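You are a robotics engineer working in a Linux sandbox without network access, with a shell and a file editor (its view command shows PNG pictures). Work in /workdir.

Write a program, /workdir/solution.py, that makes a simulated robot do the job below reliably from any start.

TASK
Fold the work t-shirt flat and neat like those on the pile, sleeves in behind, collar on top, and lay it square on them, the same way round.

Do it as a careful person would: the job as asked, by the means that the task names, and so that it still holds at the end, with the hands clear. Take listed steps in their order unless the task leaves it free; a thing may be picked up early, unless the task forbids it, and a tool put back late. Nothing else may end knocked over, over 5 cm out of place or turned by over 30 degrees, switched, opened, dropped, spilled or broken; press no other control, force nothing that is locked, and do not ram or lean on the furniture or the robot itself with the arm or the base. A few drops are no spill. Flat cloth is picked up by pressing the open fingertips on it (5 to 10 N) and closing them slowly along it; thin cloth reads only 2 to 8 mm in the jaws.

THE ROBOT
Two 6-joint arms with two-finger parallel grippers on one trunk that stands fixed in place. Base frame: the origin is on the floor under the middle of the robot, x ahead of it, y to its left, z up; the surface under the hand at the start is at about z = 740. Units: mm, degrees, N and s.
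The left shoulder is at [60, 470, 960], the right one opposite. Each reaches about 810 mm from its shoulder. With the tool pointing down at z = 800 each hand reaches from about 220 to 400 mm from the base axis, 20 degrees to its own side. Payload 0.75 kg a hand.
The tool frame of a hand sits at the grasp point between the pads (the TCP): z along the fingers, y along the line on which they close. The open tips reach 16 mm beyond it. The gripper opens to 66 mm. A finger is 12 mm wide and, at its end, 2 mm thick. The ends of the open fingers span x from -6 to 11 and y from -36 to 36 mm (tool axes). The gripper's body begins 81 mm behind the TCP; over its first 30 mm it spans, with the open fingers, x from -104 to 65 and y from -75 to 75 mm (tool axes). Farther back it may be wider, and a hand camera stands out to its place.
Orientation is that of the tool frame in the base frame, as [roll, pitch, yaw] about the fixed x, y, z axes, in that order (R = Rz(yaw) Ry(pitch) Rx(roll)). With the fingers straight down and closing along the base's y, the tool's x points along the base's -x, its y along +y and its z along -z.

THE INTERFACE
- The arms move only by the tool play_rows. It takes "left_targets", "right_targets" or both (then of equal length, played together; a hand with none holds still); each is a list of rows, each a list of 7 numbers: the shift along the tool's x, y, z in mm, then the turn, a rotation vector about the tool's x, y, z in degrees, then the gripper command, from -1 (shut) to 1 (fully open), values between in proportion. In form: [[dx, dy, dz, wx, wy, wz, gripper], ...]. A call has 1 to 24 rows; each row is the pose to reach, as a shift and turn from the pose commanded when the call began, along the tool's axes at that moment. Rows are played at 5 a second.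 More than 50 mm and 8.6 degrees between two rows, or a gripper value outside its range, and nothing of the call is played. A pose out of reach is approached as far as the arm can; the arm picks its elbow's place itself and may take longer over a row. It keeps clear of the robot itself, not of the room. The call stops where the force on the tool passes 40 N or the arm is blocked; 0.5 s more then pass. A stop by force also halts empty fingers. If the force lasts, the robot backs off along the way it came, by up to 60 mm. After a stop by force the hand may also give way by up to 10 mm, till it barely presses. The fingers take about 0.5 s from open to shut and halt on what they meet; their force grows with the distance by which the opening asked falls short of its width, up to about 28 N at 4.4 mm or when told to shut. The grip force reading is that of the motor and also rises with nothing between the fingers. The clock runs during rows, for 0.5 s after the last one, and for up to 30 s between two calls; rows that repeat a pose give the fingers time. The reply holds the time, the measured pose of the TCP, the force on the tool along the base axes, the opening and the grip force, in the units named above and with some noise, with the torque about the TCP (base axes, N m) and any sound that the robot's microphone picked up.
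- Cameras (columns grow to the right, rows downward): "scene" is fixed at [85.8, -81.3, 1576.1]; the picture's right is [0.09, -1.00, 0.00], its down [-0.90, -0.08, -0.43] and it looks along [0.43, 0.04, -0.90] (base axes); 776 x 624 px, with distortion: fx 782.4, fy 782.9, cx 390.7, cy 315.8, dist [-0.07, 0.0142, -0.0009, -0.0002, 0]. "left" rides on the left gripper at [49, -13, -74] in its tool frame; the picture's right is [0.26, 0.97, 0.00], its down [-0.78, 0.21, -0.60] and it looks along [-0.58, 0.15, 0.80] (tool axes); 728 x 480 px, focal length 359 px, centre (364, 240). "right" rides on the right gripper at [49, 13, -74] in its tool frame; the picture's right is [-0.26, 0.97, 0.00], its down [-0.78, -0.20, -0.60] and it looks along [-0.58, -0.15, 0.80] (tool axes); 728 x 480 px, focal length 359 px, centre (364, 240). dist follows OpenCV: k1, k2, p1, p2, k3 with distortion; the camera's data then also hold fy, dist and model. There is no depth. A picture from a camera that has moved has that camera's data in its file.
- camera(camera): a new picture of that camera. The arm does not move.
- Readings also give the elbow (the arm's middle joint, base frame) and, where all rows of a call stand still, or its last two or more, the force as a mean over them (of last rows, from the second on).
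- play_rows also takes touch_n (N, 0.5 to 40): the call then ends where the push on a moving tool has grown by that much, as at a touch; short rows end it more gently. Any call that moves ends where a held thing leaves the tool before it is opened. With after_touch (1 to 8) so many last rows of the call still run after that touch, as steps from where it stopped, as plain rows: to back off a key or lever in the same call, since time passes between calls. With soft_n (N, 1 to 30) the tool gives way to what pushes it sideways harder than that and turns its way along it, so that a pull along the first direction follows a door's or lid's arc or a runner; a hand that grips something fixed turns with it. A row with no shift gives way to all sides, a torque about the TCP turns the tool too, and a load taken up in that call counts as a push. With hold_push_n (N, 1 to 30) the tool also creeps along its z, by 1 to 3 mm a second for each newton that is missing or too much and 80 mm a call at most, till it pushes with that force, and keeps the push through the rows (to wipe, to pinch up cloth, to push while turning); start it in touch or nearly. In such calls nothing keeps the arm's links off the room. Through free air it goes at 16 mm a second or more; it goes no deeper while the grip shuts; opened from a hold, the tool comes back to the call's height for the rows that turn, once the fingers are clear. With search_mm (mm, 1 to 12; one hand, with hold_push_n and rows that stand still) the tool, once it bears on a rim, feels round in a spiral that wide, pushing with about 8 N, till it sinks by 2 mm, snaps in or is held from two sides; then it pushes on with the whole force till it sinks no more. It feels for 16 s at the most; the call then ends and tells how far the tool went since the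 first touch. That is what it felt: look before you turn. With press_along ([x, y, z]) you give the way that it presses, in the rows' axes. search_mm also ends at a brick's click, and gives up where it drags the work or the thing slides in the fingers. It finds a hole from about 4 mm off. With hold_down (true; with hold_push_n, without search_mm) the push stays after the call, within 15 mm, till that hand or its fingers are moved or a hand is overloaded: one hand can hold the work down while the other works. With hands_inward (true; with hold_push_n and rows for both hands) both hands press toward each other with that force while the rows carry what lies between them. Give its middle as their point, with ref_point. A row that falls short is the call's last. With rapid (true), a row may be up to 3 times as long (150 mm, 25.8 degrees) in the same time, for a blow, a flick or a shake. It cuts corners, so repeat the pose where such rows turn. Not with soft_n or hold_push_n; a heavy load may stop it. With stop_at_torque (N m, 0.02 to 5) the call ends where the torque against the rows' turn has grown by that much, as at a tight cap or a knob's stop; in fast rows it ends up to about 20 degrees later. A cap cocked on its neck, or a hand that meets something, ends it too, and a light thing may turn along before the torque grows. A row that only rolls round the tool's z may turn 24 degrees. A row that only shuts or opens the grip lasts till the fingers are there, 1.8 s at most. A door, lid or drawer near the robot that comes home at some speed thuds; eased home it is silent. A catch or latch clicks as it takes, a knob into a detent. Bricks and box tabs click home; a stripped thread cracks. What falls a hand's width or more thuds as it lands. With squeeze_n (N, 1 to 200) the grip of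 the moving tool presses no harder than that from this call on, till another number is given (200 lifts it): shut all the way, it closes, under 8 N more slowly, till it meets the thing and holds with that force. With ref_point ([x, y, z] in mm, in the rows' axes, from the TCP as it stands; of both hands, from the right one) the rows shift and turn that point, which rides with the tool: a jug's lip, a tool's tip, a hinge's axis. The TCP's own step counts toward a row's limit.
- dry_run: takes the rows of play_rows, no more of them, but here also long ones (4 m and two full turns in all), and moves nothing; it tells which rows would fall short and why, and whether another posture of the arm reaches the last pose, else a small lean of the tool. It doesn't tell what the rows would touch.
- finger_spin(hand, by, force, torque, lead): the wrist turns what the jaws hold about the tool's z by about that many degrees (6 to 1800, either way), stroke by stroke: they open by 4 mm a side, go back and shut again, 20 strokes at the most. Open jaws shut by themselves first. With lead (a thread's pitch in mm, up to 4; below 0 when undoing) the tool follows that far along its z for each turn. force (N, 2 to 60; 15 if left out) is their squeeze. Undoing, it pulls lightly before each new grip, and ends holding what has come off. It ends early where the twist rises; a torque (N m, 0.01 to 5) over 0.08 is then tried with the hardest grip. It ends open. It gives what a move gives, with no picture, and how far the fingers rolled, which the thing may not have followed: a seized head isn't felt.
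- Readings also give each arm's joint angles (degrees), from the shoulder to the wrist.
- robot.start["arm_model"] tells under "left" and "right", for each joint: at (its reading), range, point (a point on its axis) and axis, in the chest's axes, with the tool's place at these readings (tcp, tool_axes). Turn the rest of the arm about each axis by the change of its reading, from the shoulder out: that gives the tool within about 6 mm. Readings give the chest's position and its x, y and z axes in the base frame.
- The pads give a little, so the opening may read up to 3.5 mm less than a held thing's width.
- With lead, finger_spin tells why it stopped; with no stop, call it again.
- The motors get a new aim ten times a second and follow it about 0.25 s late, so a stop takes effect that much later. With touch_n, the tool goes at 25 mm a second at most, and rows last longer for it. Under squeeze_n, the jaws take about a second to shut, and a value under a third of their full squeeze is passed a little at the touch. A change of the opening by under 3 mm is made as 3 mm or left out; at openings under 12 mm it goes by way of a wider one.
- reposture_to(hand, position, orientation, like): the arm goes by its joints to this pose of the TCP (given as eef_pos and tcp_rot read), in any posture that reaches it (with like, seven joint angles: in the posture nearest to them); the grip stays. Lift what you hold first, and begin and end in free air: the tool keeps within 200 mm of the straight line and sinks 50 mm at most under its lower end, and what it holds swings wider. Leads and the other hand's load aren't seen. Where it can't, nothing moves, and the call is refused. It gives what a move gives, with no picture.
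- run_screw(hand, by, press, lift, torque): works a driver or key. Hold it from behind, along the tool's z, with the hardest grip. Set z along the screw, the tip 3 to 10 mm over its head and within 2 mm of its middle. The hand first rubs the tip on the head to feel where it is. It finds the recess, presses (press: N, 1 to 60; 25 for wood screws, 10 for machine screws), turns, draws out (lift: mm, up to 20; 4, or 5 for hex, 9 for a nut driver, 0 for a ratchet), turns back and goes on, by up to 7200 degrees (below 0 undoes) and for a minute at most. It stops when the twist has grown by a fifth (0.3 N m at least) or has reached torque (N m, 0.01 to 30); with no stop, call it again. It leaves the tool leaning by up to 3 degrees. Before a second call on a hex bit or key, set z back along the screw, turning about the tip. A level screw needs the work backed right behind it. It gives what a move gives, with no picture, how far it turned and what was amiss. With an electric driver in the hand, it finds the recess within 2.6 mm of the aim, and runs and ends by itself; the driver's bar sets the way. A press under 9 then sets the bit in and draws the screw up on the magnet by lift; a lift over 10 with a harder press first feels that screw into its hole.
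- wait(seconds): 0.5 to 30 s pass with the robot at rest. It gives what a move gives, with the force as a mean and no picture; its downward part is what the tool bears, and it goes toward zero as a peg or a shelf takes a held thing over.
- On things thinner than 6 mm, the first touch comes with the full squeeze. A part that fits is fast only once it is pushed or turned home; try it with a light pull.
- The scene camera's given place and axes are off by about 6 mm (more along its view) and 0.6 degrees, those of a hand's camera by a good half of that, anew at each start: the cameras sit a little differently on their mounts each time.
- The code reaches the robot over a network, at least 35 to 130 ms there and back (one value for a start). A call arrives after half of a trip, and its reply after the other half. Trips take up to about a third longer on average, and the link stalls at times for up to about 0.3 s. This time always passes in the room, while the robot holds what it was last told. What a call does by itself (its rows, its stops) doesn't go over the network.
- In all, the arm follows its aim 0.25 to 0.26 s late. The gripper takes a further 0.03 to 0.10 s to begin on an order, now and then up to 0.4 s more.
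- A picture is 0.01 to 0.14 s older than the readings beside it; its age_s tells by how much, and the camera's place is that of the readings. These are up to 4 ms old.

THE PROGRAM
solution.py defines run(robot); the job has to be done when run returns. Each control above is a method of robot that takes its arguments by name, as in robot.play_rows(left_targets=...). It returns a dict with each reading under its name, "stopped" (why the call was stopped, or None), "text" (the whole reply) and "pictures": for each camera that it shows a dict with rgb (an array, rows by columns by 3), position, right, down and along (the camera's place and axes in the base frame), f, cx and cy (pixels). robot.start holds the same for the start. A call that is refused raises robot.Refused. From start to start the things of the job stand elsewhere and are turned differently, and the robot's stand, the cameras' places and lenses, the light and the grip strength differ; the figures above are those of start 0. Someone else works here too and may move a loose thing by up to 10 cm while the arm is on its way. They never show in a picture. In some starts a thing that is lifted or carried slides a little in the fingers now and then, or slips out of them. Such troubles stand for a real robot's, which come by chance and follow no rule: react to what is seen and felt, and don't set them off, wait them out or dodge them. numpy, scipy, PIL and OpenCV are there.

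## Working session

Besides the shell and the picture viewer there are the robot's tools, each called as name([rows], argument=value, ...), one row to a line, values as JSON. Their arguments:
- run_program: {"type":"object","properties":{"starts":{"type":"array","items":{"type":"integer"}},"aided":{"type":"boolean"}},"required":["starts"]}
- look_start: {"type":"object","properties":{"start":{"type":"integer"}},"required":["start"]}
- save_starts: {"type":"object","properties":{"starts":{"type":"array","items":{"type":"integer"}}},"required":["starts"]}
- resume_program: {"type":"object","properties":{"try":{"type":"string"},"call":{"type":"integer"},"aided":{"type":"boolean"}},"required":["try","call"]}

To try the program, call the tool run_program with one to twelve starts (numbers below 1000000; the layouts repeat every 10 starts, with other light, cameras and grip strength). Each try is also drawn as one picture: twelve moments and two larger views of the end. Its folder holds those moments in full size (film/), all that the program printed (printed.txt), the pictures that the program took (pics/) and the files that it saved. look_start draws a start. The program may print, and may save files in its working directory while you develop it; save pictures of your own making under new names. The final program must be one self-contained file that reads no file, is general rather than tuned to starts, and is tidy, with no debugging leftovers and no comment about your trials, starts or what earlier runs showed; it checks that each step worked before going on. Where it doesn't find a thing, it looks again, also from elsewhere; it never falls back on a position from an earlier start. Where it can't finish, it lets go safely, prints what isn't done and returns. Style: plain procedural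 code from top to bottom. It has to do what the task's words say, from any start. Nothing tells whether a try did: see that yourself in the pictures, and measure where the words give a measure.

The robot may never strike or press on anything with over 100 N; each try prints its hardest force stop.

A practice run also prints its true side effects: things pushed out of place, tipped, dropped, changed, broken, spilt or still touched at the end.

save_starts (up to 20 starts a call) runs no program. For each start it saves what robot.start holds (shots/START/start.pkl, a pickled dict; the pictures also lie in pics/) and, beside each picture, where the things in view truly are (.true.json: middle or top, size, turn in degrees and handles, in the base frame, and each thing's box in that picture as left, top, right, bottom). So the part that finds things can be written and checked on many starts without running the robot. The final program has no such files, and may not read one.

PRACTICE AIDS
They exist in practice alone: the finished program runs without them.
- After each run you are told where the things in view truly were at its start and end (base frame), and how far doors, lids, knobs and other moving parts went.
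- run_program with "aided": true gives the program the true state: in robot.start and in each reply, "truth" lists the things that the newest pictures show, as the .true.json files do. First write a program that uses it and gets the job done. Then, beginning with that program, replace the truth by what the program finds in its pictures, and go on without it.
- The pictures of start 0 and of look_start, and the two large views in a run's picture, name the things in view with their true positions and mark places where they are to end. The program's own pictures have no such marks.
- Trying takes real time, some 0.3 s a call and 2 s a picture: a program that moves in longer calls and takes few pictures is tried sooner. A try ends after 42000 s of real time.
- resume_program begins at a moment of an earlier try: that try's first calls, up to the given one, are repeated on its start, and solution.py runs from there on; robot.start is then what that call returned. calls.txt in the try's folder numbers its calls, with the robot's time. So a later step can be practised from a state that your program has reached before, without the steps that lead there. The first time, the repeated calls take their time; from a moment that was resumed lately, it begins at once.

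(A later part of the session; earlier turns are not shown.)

View /workdir/pics/m.png

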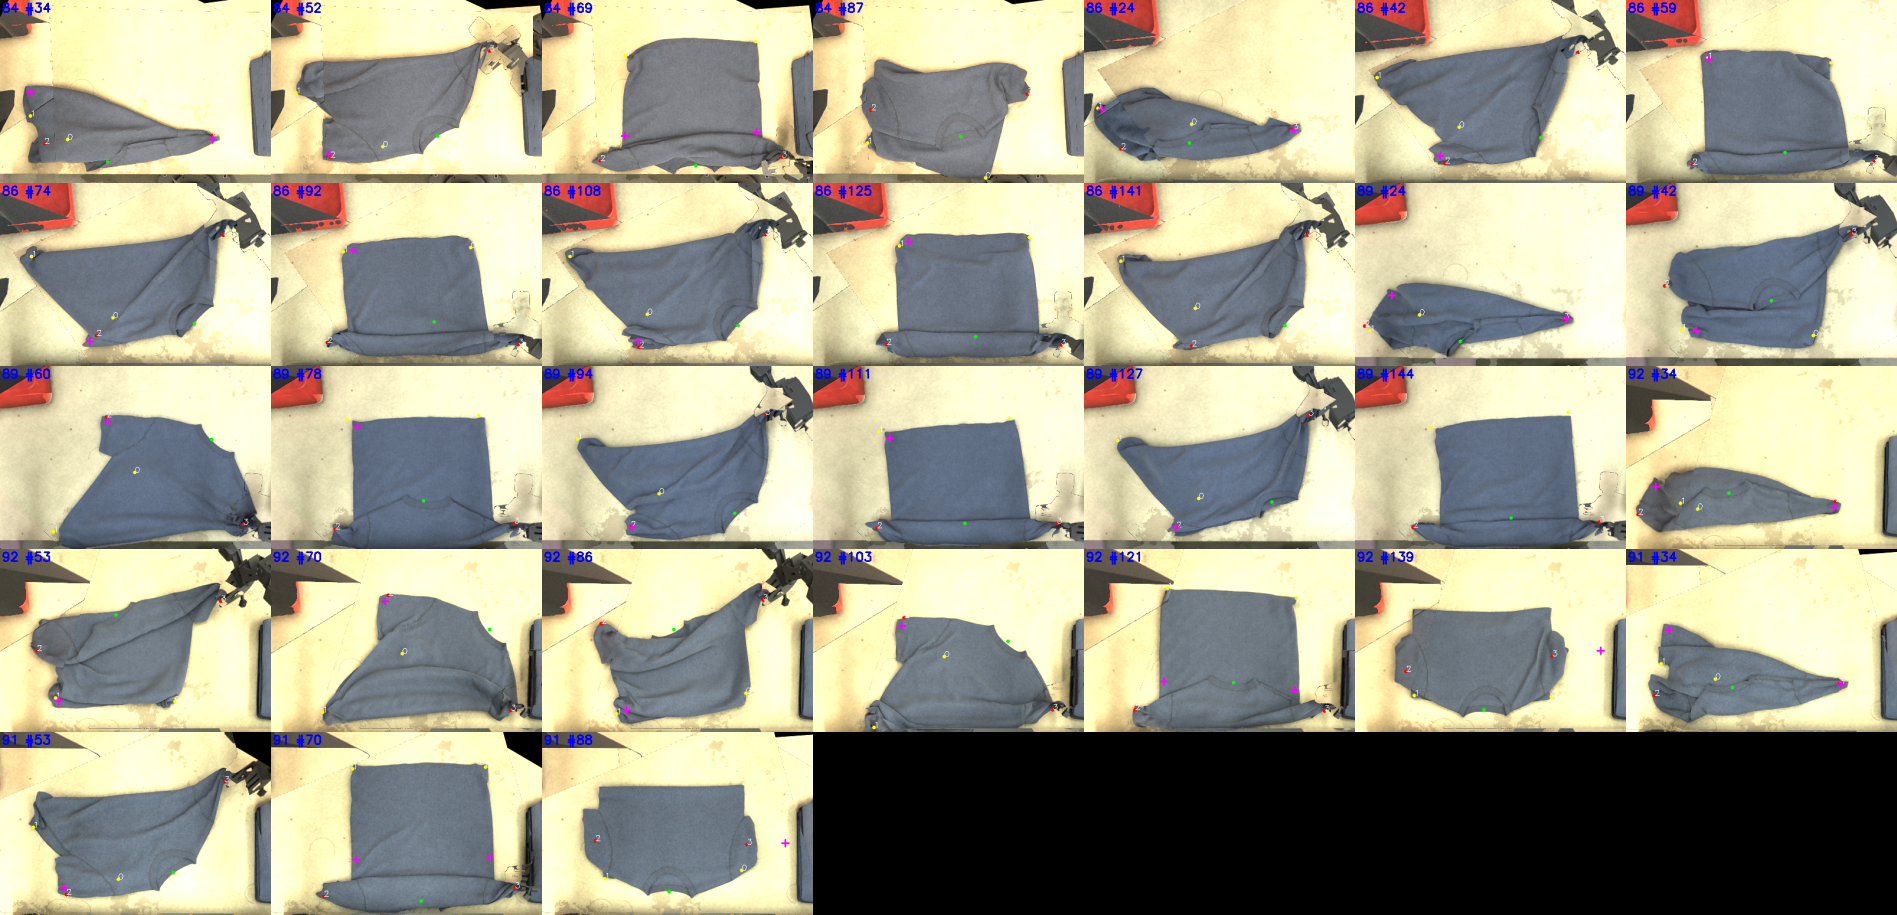

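```bash
cd /workdir && ls && wc -l src/*.py
```

```text
exp.py
exp_full.py
keep
pics
runs
shots
solution.py
src
src_v1
src_v2
src_v3
start0
tools
   58 src/a_head.py
  231 src/b_motion.py
  148 src/c_vision.py
  246 src/d_find.py
   68 src/e_hands.py
  156 src/f_pile.py
  268 src/g_steps.py
   73 src/z_run.py
 1248 total
```

```bash
cd /workdir && cat src/a_head.py src/b_motion.py src/c_vision.py
```

```text
"""Folds the t-shirt like those on the pile and lays it on them. Units: mm and degrees, base frame."""
import re
from collections import Counter
from contextlib import suppress

import cv2
import numpy as np
from scipy.ndimage import gaussian_filter
from scipy.optimize import least_squares
from scipy.spatial.transform import Rotation

TABLE = 740.0
PILE_TOP = 779.0
SHIRT_TOP = 792.0
SHOULDER = {'left': np.array([60.0, 470, 960]), 'right': np.array([60.0, -470, 960])}
HANDS = ('left', 'right')
ATTEMPTS = 10

state = {}


class Trouble(Exception):
    """A step did not work. The reason may be followed by the remedies to try, one for each time that it occurs."""


# ---------------------------------------------------------------- plane geometry

def way(deg):
    return np.array([np.cos(np.radians(deg)), np.sin(np.radians(deg))])


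def bearing(v):
    return np.degrees(np.arctan2(v[1], v[0]))


def wrap(deg):
    return (deg + 180) % 360 - 180


def turned(deg, r):
    r = np.asarray(r, float)
    c, s = np.cos(np.radians(deg)), np.sin(np.radians(deg))
    return np.stack([c * r[..., 0] - s * r[..., 1], s * r[..., 0] + c * r[..., 1]], -1)


def placed(pose, r):
    """Point r of a thing whose pose is (x, y, turn)."""
    return pose[..., :2] + turned(pose[..., 2], r)


def relative(pose, p):
    return turned(-pose[2], np.asarray(p, float) - pose[:2])


def at(xy, z):
    xy = np.asarray(xy, float)
    return np.concatenate([xy, np.broadcast_to(z, xy.shape[:-1])[..., None]], -1)


# ---------------------------------------------------------------- moving the hands
# A hand's aim is [x, y, z, head, lean x, lean y, grip]: the jaws close across the heading, and the
# fingertips lean away from straight down by the lean vector.

TIP = 16.0
HAND_POINTS = np.array([[x, y, z] for x in (-104, 0, 68) for y in (-75, 0, 75) for z in (-81, -96, -111)]
                       + [[-135, 0, -125], [75, 0, -65], [45, 0, -170], [0, 45, -170], [0, -45, -170]], float)


def azimuth(hand, p):
    return bearing(np.asarray(p[:2]) - SHOULDER[hand][:2])


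def tool_axes(head, lean):
    turn = Rotation.from_rotvec([lean[1], -lean[0], 0], degrees=True) * Rotation.from_euler('z', head, degrees=True)
    return turn.as_matrix() * [-1, 1, -1]


def pointing(lean):
    tilt = np.radians(np.hypot(*lean))
    return np.append(np.radians(lean) * np.sinc(tilt / np.pi), -np.cos(tilt))


def reaches(hand, p, lean):
    """Whether the arm's links and joint ranges allow this pose."""
    upper, fore = 305.8, 300.0
    wrist = p - 200 * pointing(lean) - SHOULDER[hand]
    out, span = np.hypot(*wrist[:2]), np.linalg.norm(wrist)
    if not 150 < span < 597 or out < 60:
        return False
    rise = np.arctan2(wrist[2], out) + np.arccos((upper ** 2 + span ** 2 - fore ** 2) / (2 * upper * span))
    forearm = (wrist - upper * np.append(wrist[:2] / out * np.cos(rise), np.sin(rise))) / fore
    return 10.5 < np.degrees(rise) < 170 and forearm @ pointing(lean) > np.cos(np.radians(119))


def clears(p, head, lean):
    """Whether the hand's body stays off the table and off the platform that the arms stand on."""
    body = p + HAND_POINTS @ tool_axes(head, lean).T
    return body[:, 2].min() > TABLE + 15 and ((body[:, 0] > 188) | (body[:, 2] > 848)).all()


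def least_lean(hand, p, lean):
    """The lean, with as much added outward as the reach to p needs."""
    out = way(azimuth(hand, p))
    for extra in range(125):
        if reaches(hand, p, lean + extra * out):
            return lean + extra * out
    raise Trouble(f'the {hand} hand cannot reach {np.round(p)}')


def measured(hand):
    return np.array(state['reply'][hand + '_eef_pos'], float)


def width(hand):
    return state['reply'][hand + '_grip_width']


def aim(hand):
    return state[hand][:3].copy()


def adopt_reading(hand, grip):
    """Takes the measured pose for the aim."""
    p = measured(hand)
    axes = Rotation.from_euler('xyz', state['reply'][hand + '_tcp_rot'], degrees=True).as_matrix()
    z = axes[:, 2]
    lean = way(bearing(z)) * np.degrees(np.arctan2(np.hypot(*z[:2]), -z[2]))
    x = Rotation.from_rotvec([-lean[1], lean[0], 0], degrees=True).apply(-axes[:, 0])
    state[hand] = np.array([*p, azimuth(hand, p) + wrap(bearing(x) - azimuth(hand, p)), *lean, grip])


def goal(p=None, head=None, lean=None, grip=None):
    """A waypoint. What is left out stays; a plain number as lean means away from the shoulder."""
    return p, head, lean, grip


def tips_to(hand, p, head):
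    """The waypoint that brings the fingertips to p, as upright as the reach allows."""
    p = np.asarray(p, float)
    lean = 90 * way(azimuth(hand, p)) * (np.linalg.norm(p - SHOULDER[hand]) > 600)
    for _ in range(3):
        lean = least_lean(hand, p - TIP * pointing(lean), np.zeros(2))
    return goal(p - TIP * pointing(lean), head, lean)


def within_range(hand, pose):
    out = azimuth(hand, pose)
    return np.array([*pose[:3], np.clip(pose[3], out - 171, out + 171), *least_lean(hand, pose[:3], pose[4:6]), pose[6]])


def next_aim(hand, last, waypoint):
    p, head, lean, grip = waypoint
    new = last.copy()
    if p is not None:
        arm = p - SHOULDER[hand]
        new[:3] = SHOULDER[hand] + arm * min(1, 792 / np.linalg.norm(arm))
    if head is not None:
        new[3] = head
    if lean is not None:
        new[4:6] = lean * way(azimuth(hand, new)) if np.isscalar(lean) else lean
    if grip is not None:
        new[6] = grip
    return within_range(hand, new)


def rows_between(starts, ends, step, turn):
    """Equally many aims for each hand, no farther apart than a row may be."""
    count = 1
    while True:
        rows, excess = {}, 0
        for hand in starts:
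            rows[hand] = np.linspace(starts[hand], ends[hand], count + 1)
            for row in rows[hand][1:-1]:
                row[:] = within_range(hand, row)
            change = np.diff(rows[hand], axis=0)
            turns = Rotation.from_matrix([tool_axes(row[3], row[4:6]) for row in rows[hand]])
            angle = np.degrees((turns[:-1].inv() * turns[1:]).magnitude().max())
            limit = turn if change[:, [0, 1, 2, 4, 5]].any() else 23
            excess = max(excess, np.linalg.norm(change[:, :3], axis=1).max() / step,
                         np.abs(change[:, 3]).max() / 30, angle / limit)
        if excess <= 1:
            return {hand: list(rows[hand][1:]) for hand in rows}
        if count > 200:
            raise Trouble('no smooth way to the pose')
        count = max(count + 1, int(count * min(excess, 4)))


def play(rows, rapid):
    """Plays the rows. Gives None, or how many were played where the last of these fell short."""
    targets = {}
    for hand in rows:
        axes = tool_axes(state[hand][3], state[hand][4:6])
        targets[hand + '_targets'] = [
            [*(axes.T @ (row[:3] - aim(hand))).tolist(),
             *Rotation.from_matrix(axes.T @ tool_axes(row[3], row[4:6])).as_rotvec(degrees=True).tolist(),
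             float(row[6])] for row in rows[hand]]
    try:
        reply = state['reply'] = state['robot'].play_rows(**targets, rapid=rapid)
    except state['robot'].Refused as refusal:
        raise Trouble(f'a move was refused: {refusal}')
    short = re.search(r'out of reach.*?row (\d+)', reply['text'])
    for hand in rows:
        state[hand] = rows[hand][int(short[1]) - 1 if short else -1].copy()
    trace_move(rows)  #D
    for hand in rows:
        if reply['stopped'] or f'{hand} hand out of reach' in reply['text']:
            adopt_reading(hand, state[hand][6])
    if reply['stopped']:
        raise Trouble(reply['stopped'])
    return short and int(short[1])


def move(step=45, rapid=False, **ways):
    """Takes the hands (left=, right=) together through their lists of waypoints. A row that falls short is passed by."""
    limits = (85, 17) if rapid else (step, 8)
    last = {hand: state[hand] for hand in ways}
    rows = {hand: [] for hand in ways}
    for i in range(max(map(len, ways.values()))):
        new = {hand: next_aim(hand, last[hand], ways[hand][i] if i < len(ways[hand]) else goal()) for hand in ways}
        for hand, part in rows_between(last, new, *limits).items():
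            rows[hand] += part
        last = new
    misses = 0
    while any(map(len, rows.values())):
        played = play({hand: rows[hand][:24] for hand in rows}, rapid)
        rows = {hand: rows[hand][played or 24:] for hand in rows}
        if played and any(map(len, rows.values())):
            joint = rows_between({hand: state[hand] for hand in rows}, {hand: rows[hand][:2][-1] for hand in rows}, *limits)
            rows = {hand: joint[hand] + rows[hand][2:] for hand in rows}
            misses += 1
        if misses > 5:
            break
    if any(np.linalg.norm(aim(hand) - last[hand][:3]) > 25 for hand in ways):
        raise Trouble('a pose was out of reach')


def shift(hands, by):
    move(**{hand: [goal(aim(hand) + by)] for hand in hands})


def upward_force(hand):
    return state['reply'][hand + '_ft_force'][2]


def press(free):
    """Lowers the hands till each pushes some 8 N more than it read in free air. An arm is softer farther out."""
    for _ in range(7):
        ways = {}
        for hand in free:
            missing = 8.5 - (upward_force(hand) - free[hand])
            softness = (np.linalg.norm((aim(hand) - SHOULDER[hand])[:2]) / 560) ** 2
            if missing < -8 or missing > 3 and measured(hand)[2] - aim(hand)[2] < 22:
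                ways[hand] = [goal(aim(hand) - [0, 0, np.sign(missing) * np.clip(abs(missing) * softness, 2.5, 9)])]
        if not ways:
            return
        move(**ways)


def shut(hands):
    """Closes the fingers slowly. The slight rocking keeps a row from waiting on jaws that cloth has halted."""
    poses = {hand: state[hand].copy() for hand in hands}
    for _ in range(5):
        ways = {}
        for hand, pose in poses.items():
            grips = [*np.linspace(min(1, width(hand) / 33 - 1), -1, 7)[1:], -1, -1, -1]
            ways[hand] = [goal(pose[:3] + at(1.2 * (-1) ** i * way(pose[3]), 0), pose[3], pose[4:6], grip)
                          for i, grip in enumerate(grips)]
        try:
            return move(**ways)
        except Trouble as trouble:
            for hand in hands:
                poses[hand][2] += 4 if 'force' in str(trouble) and hand in str(trouble) else 0
    raise Trouble('the fingers did not close')


def holds(hand):
    return state[hand][6] < -0.9 and width(hand) > 0.6


def check_hold(hands):
    for hand in hands:
        if not holds(hand):
            raise Trouble(f'the {hand} hand holds no cloth')


def release(hands, up=120):
    steps = ((1.5, -0.3), (3, 0.3), (12, 0.3), (up, 1))
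    move(**{hand: [goal(aim(hand) + [0, 0, rise], grip=grip) for rise, grip in steps] for hand in hands})


# ---------------------------------------------------------------- pictures and the map of the table

CELL = 2.0
MAP_CORNER = np.array([1000.0, 900.0])
MAP_XY = MAP_CORNER - CELL * np.moveaxis(np.mgrid[0:450, 0:900], 0, -1)


def cell_of(xy):
    return (MAP_CORNER - np.asarray(xy, float)) / CELL


def disc(radius):
    return cv2.getStructuringElement(cv2.MORPH_ELLIPSE, (2 * radius + 1, 2 * radius + 1))


def lookup(chart, xy):
    cell = np.clip(np.rint(cell_of(xy)).astype(int), 0, np.array(chart.shape) - 1)
    return chart[cell[..., 0], cell[..., 1]]


def project(view, points):
    d = (points - view['position']) @ view['axes'].T
    x, y = np.moveaxis(d[..., :2] / np.maximum(d[..., 2:], 1), -1, 0)
    k1, k2, p1, p2, k3 = view['dist']
    r2 = np.minimum(x * x + y * y, 3)
    s = 1 + r2 * (k1 + r2 * (k2 + r2 * k3))
    bent = np.stack([x * s + 2 * p1 * x * y + p2 * (r2 + 2 * x * x),
                     y * s + 2 * p2 * x * y + p1 * (r2 + 2 * y * y)], -1)
    return bent * view['focal'] + view['centre']


def sample(view, image, xy, z):
    """The values of one of a view's images at the points xy of the level z."""
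    uv = np.clip(project(view, at(xy, z)), -9, 9999).astype(np.float32)
    return cv2.remap(image, uv[..., 0], uv[..., 1], cv2.INTER_LINEAR)


def corrected(view, change):
    """The view with its camera turned by change[:3] and shifted by change[3:]."""
    turn = Rotation.from_rotvec(change[:3], degrees=True).as_matrix()
    return {**view, 'axes': view['axes'] @ turn.T, 'position': view['position'] + change[3:]}


def read_picture(picture):
    """Camera data, and each pixel's kind: 1 cloth, -1 table, 0 anything else."""
    view = {'position': np.array(picture['position'], float),
            'axes': np.array([picture[k] for k in ('right', 'down', 'along')], float),
            'focal': np.array([picture['f'], picture.get('fy', picture['f'])]),
            'centre': np.array([picture['cx'], picture['cy']]),
            'dist': np.zeros(5) if picture.get('dist') is None else picture['dist']}
    colour = np.log(cv2.GaussianBlur(np.asarray(picture['rgb'], np.float32), (0, 0), 1.0) + 8)
    top = sample(view, colour, MAP_XY[110:380:3, 150:750:3], TABLE).reshape(-1, 3)
    top = top[top.min(1) > 0]
    colour -= np.median(top[top.sum(1) >= np.percentile(top.sum(1), 75)], 0)
    blue, green = colour[..., 2] - colour[..., 0], colour[..., 1] - colour[..., 0]
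    light = colour.mean(2)
    table = (np.abs(blue) < 0.11) & (np.abs(green) < 0.08) & (light > -0.6)
    cloth = cv2.morphologyEx((cv2.GaussianBlur(blue, (0, 0), 1.0) > 0.38).astype(np.uint8), cv2.MORPH_OPEN, disc(2))
    cloth = cv2.dilate(cloth, disc(2)) & (light < -0.45)
    kind = np.where(cloth, 1, np.where((blue < 0.16) & (light > -0.75), -1, 0)).astype(np.float32)
    other = ((green < -0.4) & (blue < 0.2)).astype(np.float32)
    return {**view, 'grey': light, 'table': table, 'kind': kind, 'other': other}


def table_texture(view):
    """The grain of the bare table as seen from above, and where it shows."""
    bare = cv2.morphologyEx(view['table'].astype(np.uint8), cv2.MORPH_CLOSE, np.ones((5, 5)))
    bare = cv2.erode(bare, np.ones((7, 7))).astype(np.float32)
    shown = (sample(view, bare, MAP_XY, TABLE) > 0.99).astype(np.float32)

    def mean(image, size):
        return cv2.GaussianBlur(image * shown, (0, 0), size) / (cv2.GaussianBlur(shown, (0, 0), size) + 1e-3)

    grey = sample(view, view['grey'], MAP_XY, TABLE)
    grain = (mean(grey, 0.8) - mean(grey, 4)) * shown
    return grain / (np.sqrt(mean(grain ** 2, 6)) + 0.004), shown


def match_texture(view, reference, reach, half=14):
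    """Pixels of the view and the points of the table that they show."""
    grain, shown = table_texture(view)
    padded = np.pad(reference, reach + half)
    pairs = []
    for r in range(half, grain.shape[0] - half, half):
        for c in range(half, grain.shape[1] - half, half):
            patch = np.s_[r - half:r + half, c - half:c + half]
            if shown[patch].mean() < 0.8 or reference[r, c] == 0:
                continue
            size = 2 * (reach + half)
            score = cv2.matchTemplate(padded[r:r + size, c:c + size], grain[patch], cv2.TM_CCORR)
            i, j = np.unravel_index(score[1:-1, 1:-1].argmax(), (2 * reach - 1,) * 2)
            peak = np.maximum(score[i:i + 3, j:j + 3] - 0.6 * score[i + 1, j + 1], 0)
            if score[i + 1, j + 1] > 0.22 * 4 * half ** 2:
                shift = np.array([i + peak.sum(1) @ [0, 1, 2] / peak.sum(), j + peak.sum(0) @ [0, 1, 2] / peak.sum()])
                pairs.append([MAP_XY[r, c], MAP_XY[r, c] - CELL * (shift - reach)])
    pairs = np.reshape(pairs, (-1, 2, 2))
    return project(view, at(pairs[:, 0], TABLE)), at(pairs[:, 1], TABLE)


def register(view, reference, change):
    """The change of a hand camera's pose that lays its picture on the reference, from a first guess; or None."""
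    for reach, scale in ((40, 2), (8, 1)):
        pixels, points = match_texture(corrected(view, change), reference, reach)
        if len(points) < 12:
            return None

        def misfit(x):
            return np.r_[(project(corrected(view, x), points) - pixels).ravel(), x[:3] / 8, x[3:] / 12]

        for loss, size in (('soft_l1', 5), ('cauchy', scale)):
            change = least_squares(misfit, change, loss=loss, f_scale=size).x
    good = np.linalg.norm(project(corrected(view, change), points) - pixels, axis=1) < 2.5
    return change if good.sum() >= max(15, len(good) / 2) else None


def take_view(camera):
    """A new picture, or None where a hand's picture cannot be laid on the table's grain."""
    reply = state['robot'].camera(camera=camera)
    trace_picture(camera, reply)  #D
    view = read_picture(reply['pictures'][camera])
    if camera != 'scene':
        guesses = [state['change'][camera]] + [np.array([0, 0, yaw, 0, 0, 0.0]) for yaw in (0, 5, -5)]
        found = next((c for c in (register(view, state['grain'], g) for g in guesses) if c is not None), None)
        if found is None:
            return None
        state['change'][camera] = found
        view = corrected(view, found)
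    state['grain'] = np.where(state['grain'] == 0, table_texture(view)[0], state['grain'])
    return view


def chart_of(views, *levels):
    """The kinds on the map, from the first view that knows; cloth only where it shows at all the levels."""
    chart = np.zeros(MAP_XY.shape[:2], np.float32)
    for view in views:
        kind = np.min([sample(view, view['kind'], MAP_XY, z) for z in levels], axis=0)
        doubt = cv2.dilate(cv2.erode((np.abs(chart) < 0.5).astype(np.uint8), disc(2)), disc(3))
        chart = np.where((doubt > 0) & (np.abs(kind) > np.abs(chart)), kind, chart)
    return chart



def room_chart(views):
    """How far each cell of the map is from the rim of any other thing on the table."""
    other = np.max([sample(view, view['other'], MAP_XY, TABLE + 60) for view in views], axis=0) > 0.5
    other = cv2.morphologyEx(other.astype(np.uint8), cv2.MORPH_OPEN, disc(4))
    return cv2.distanceTransform(1 - other, cv2.DIST_L2, 5) * CELL
```

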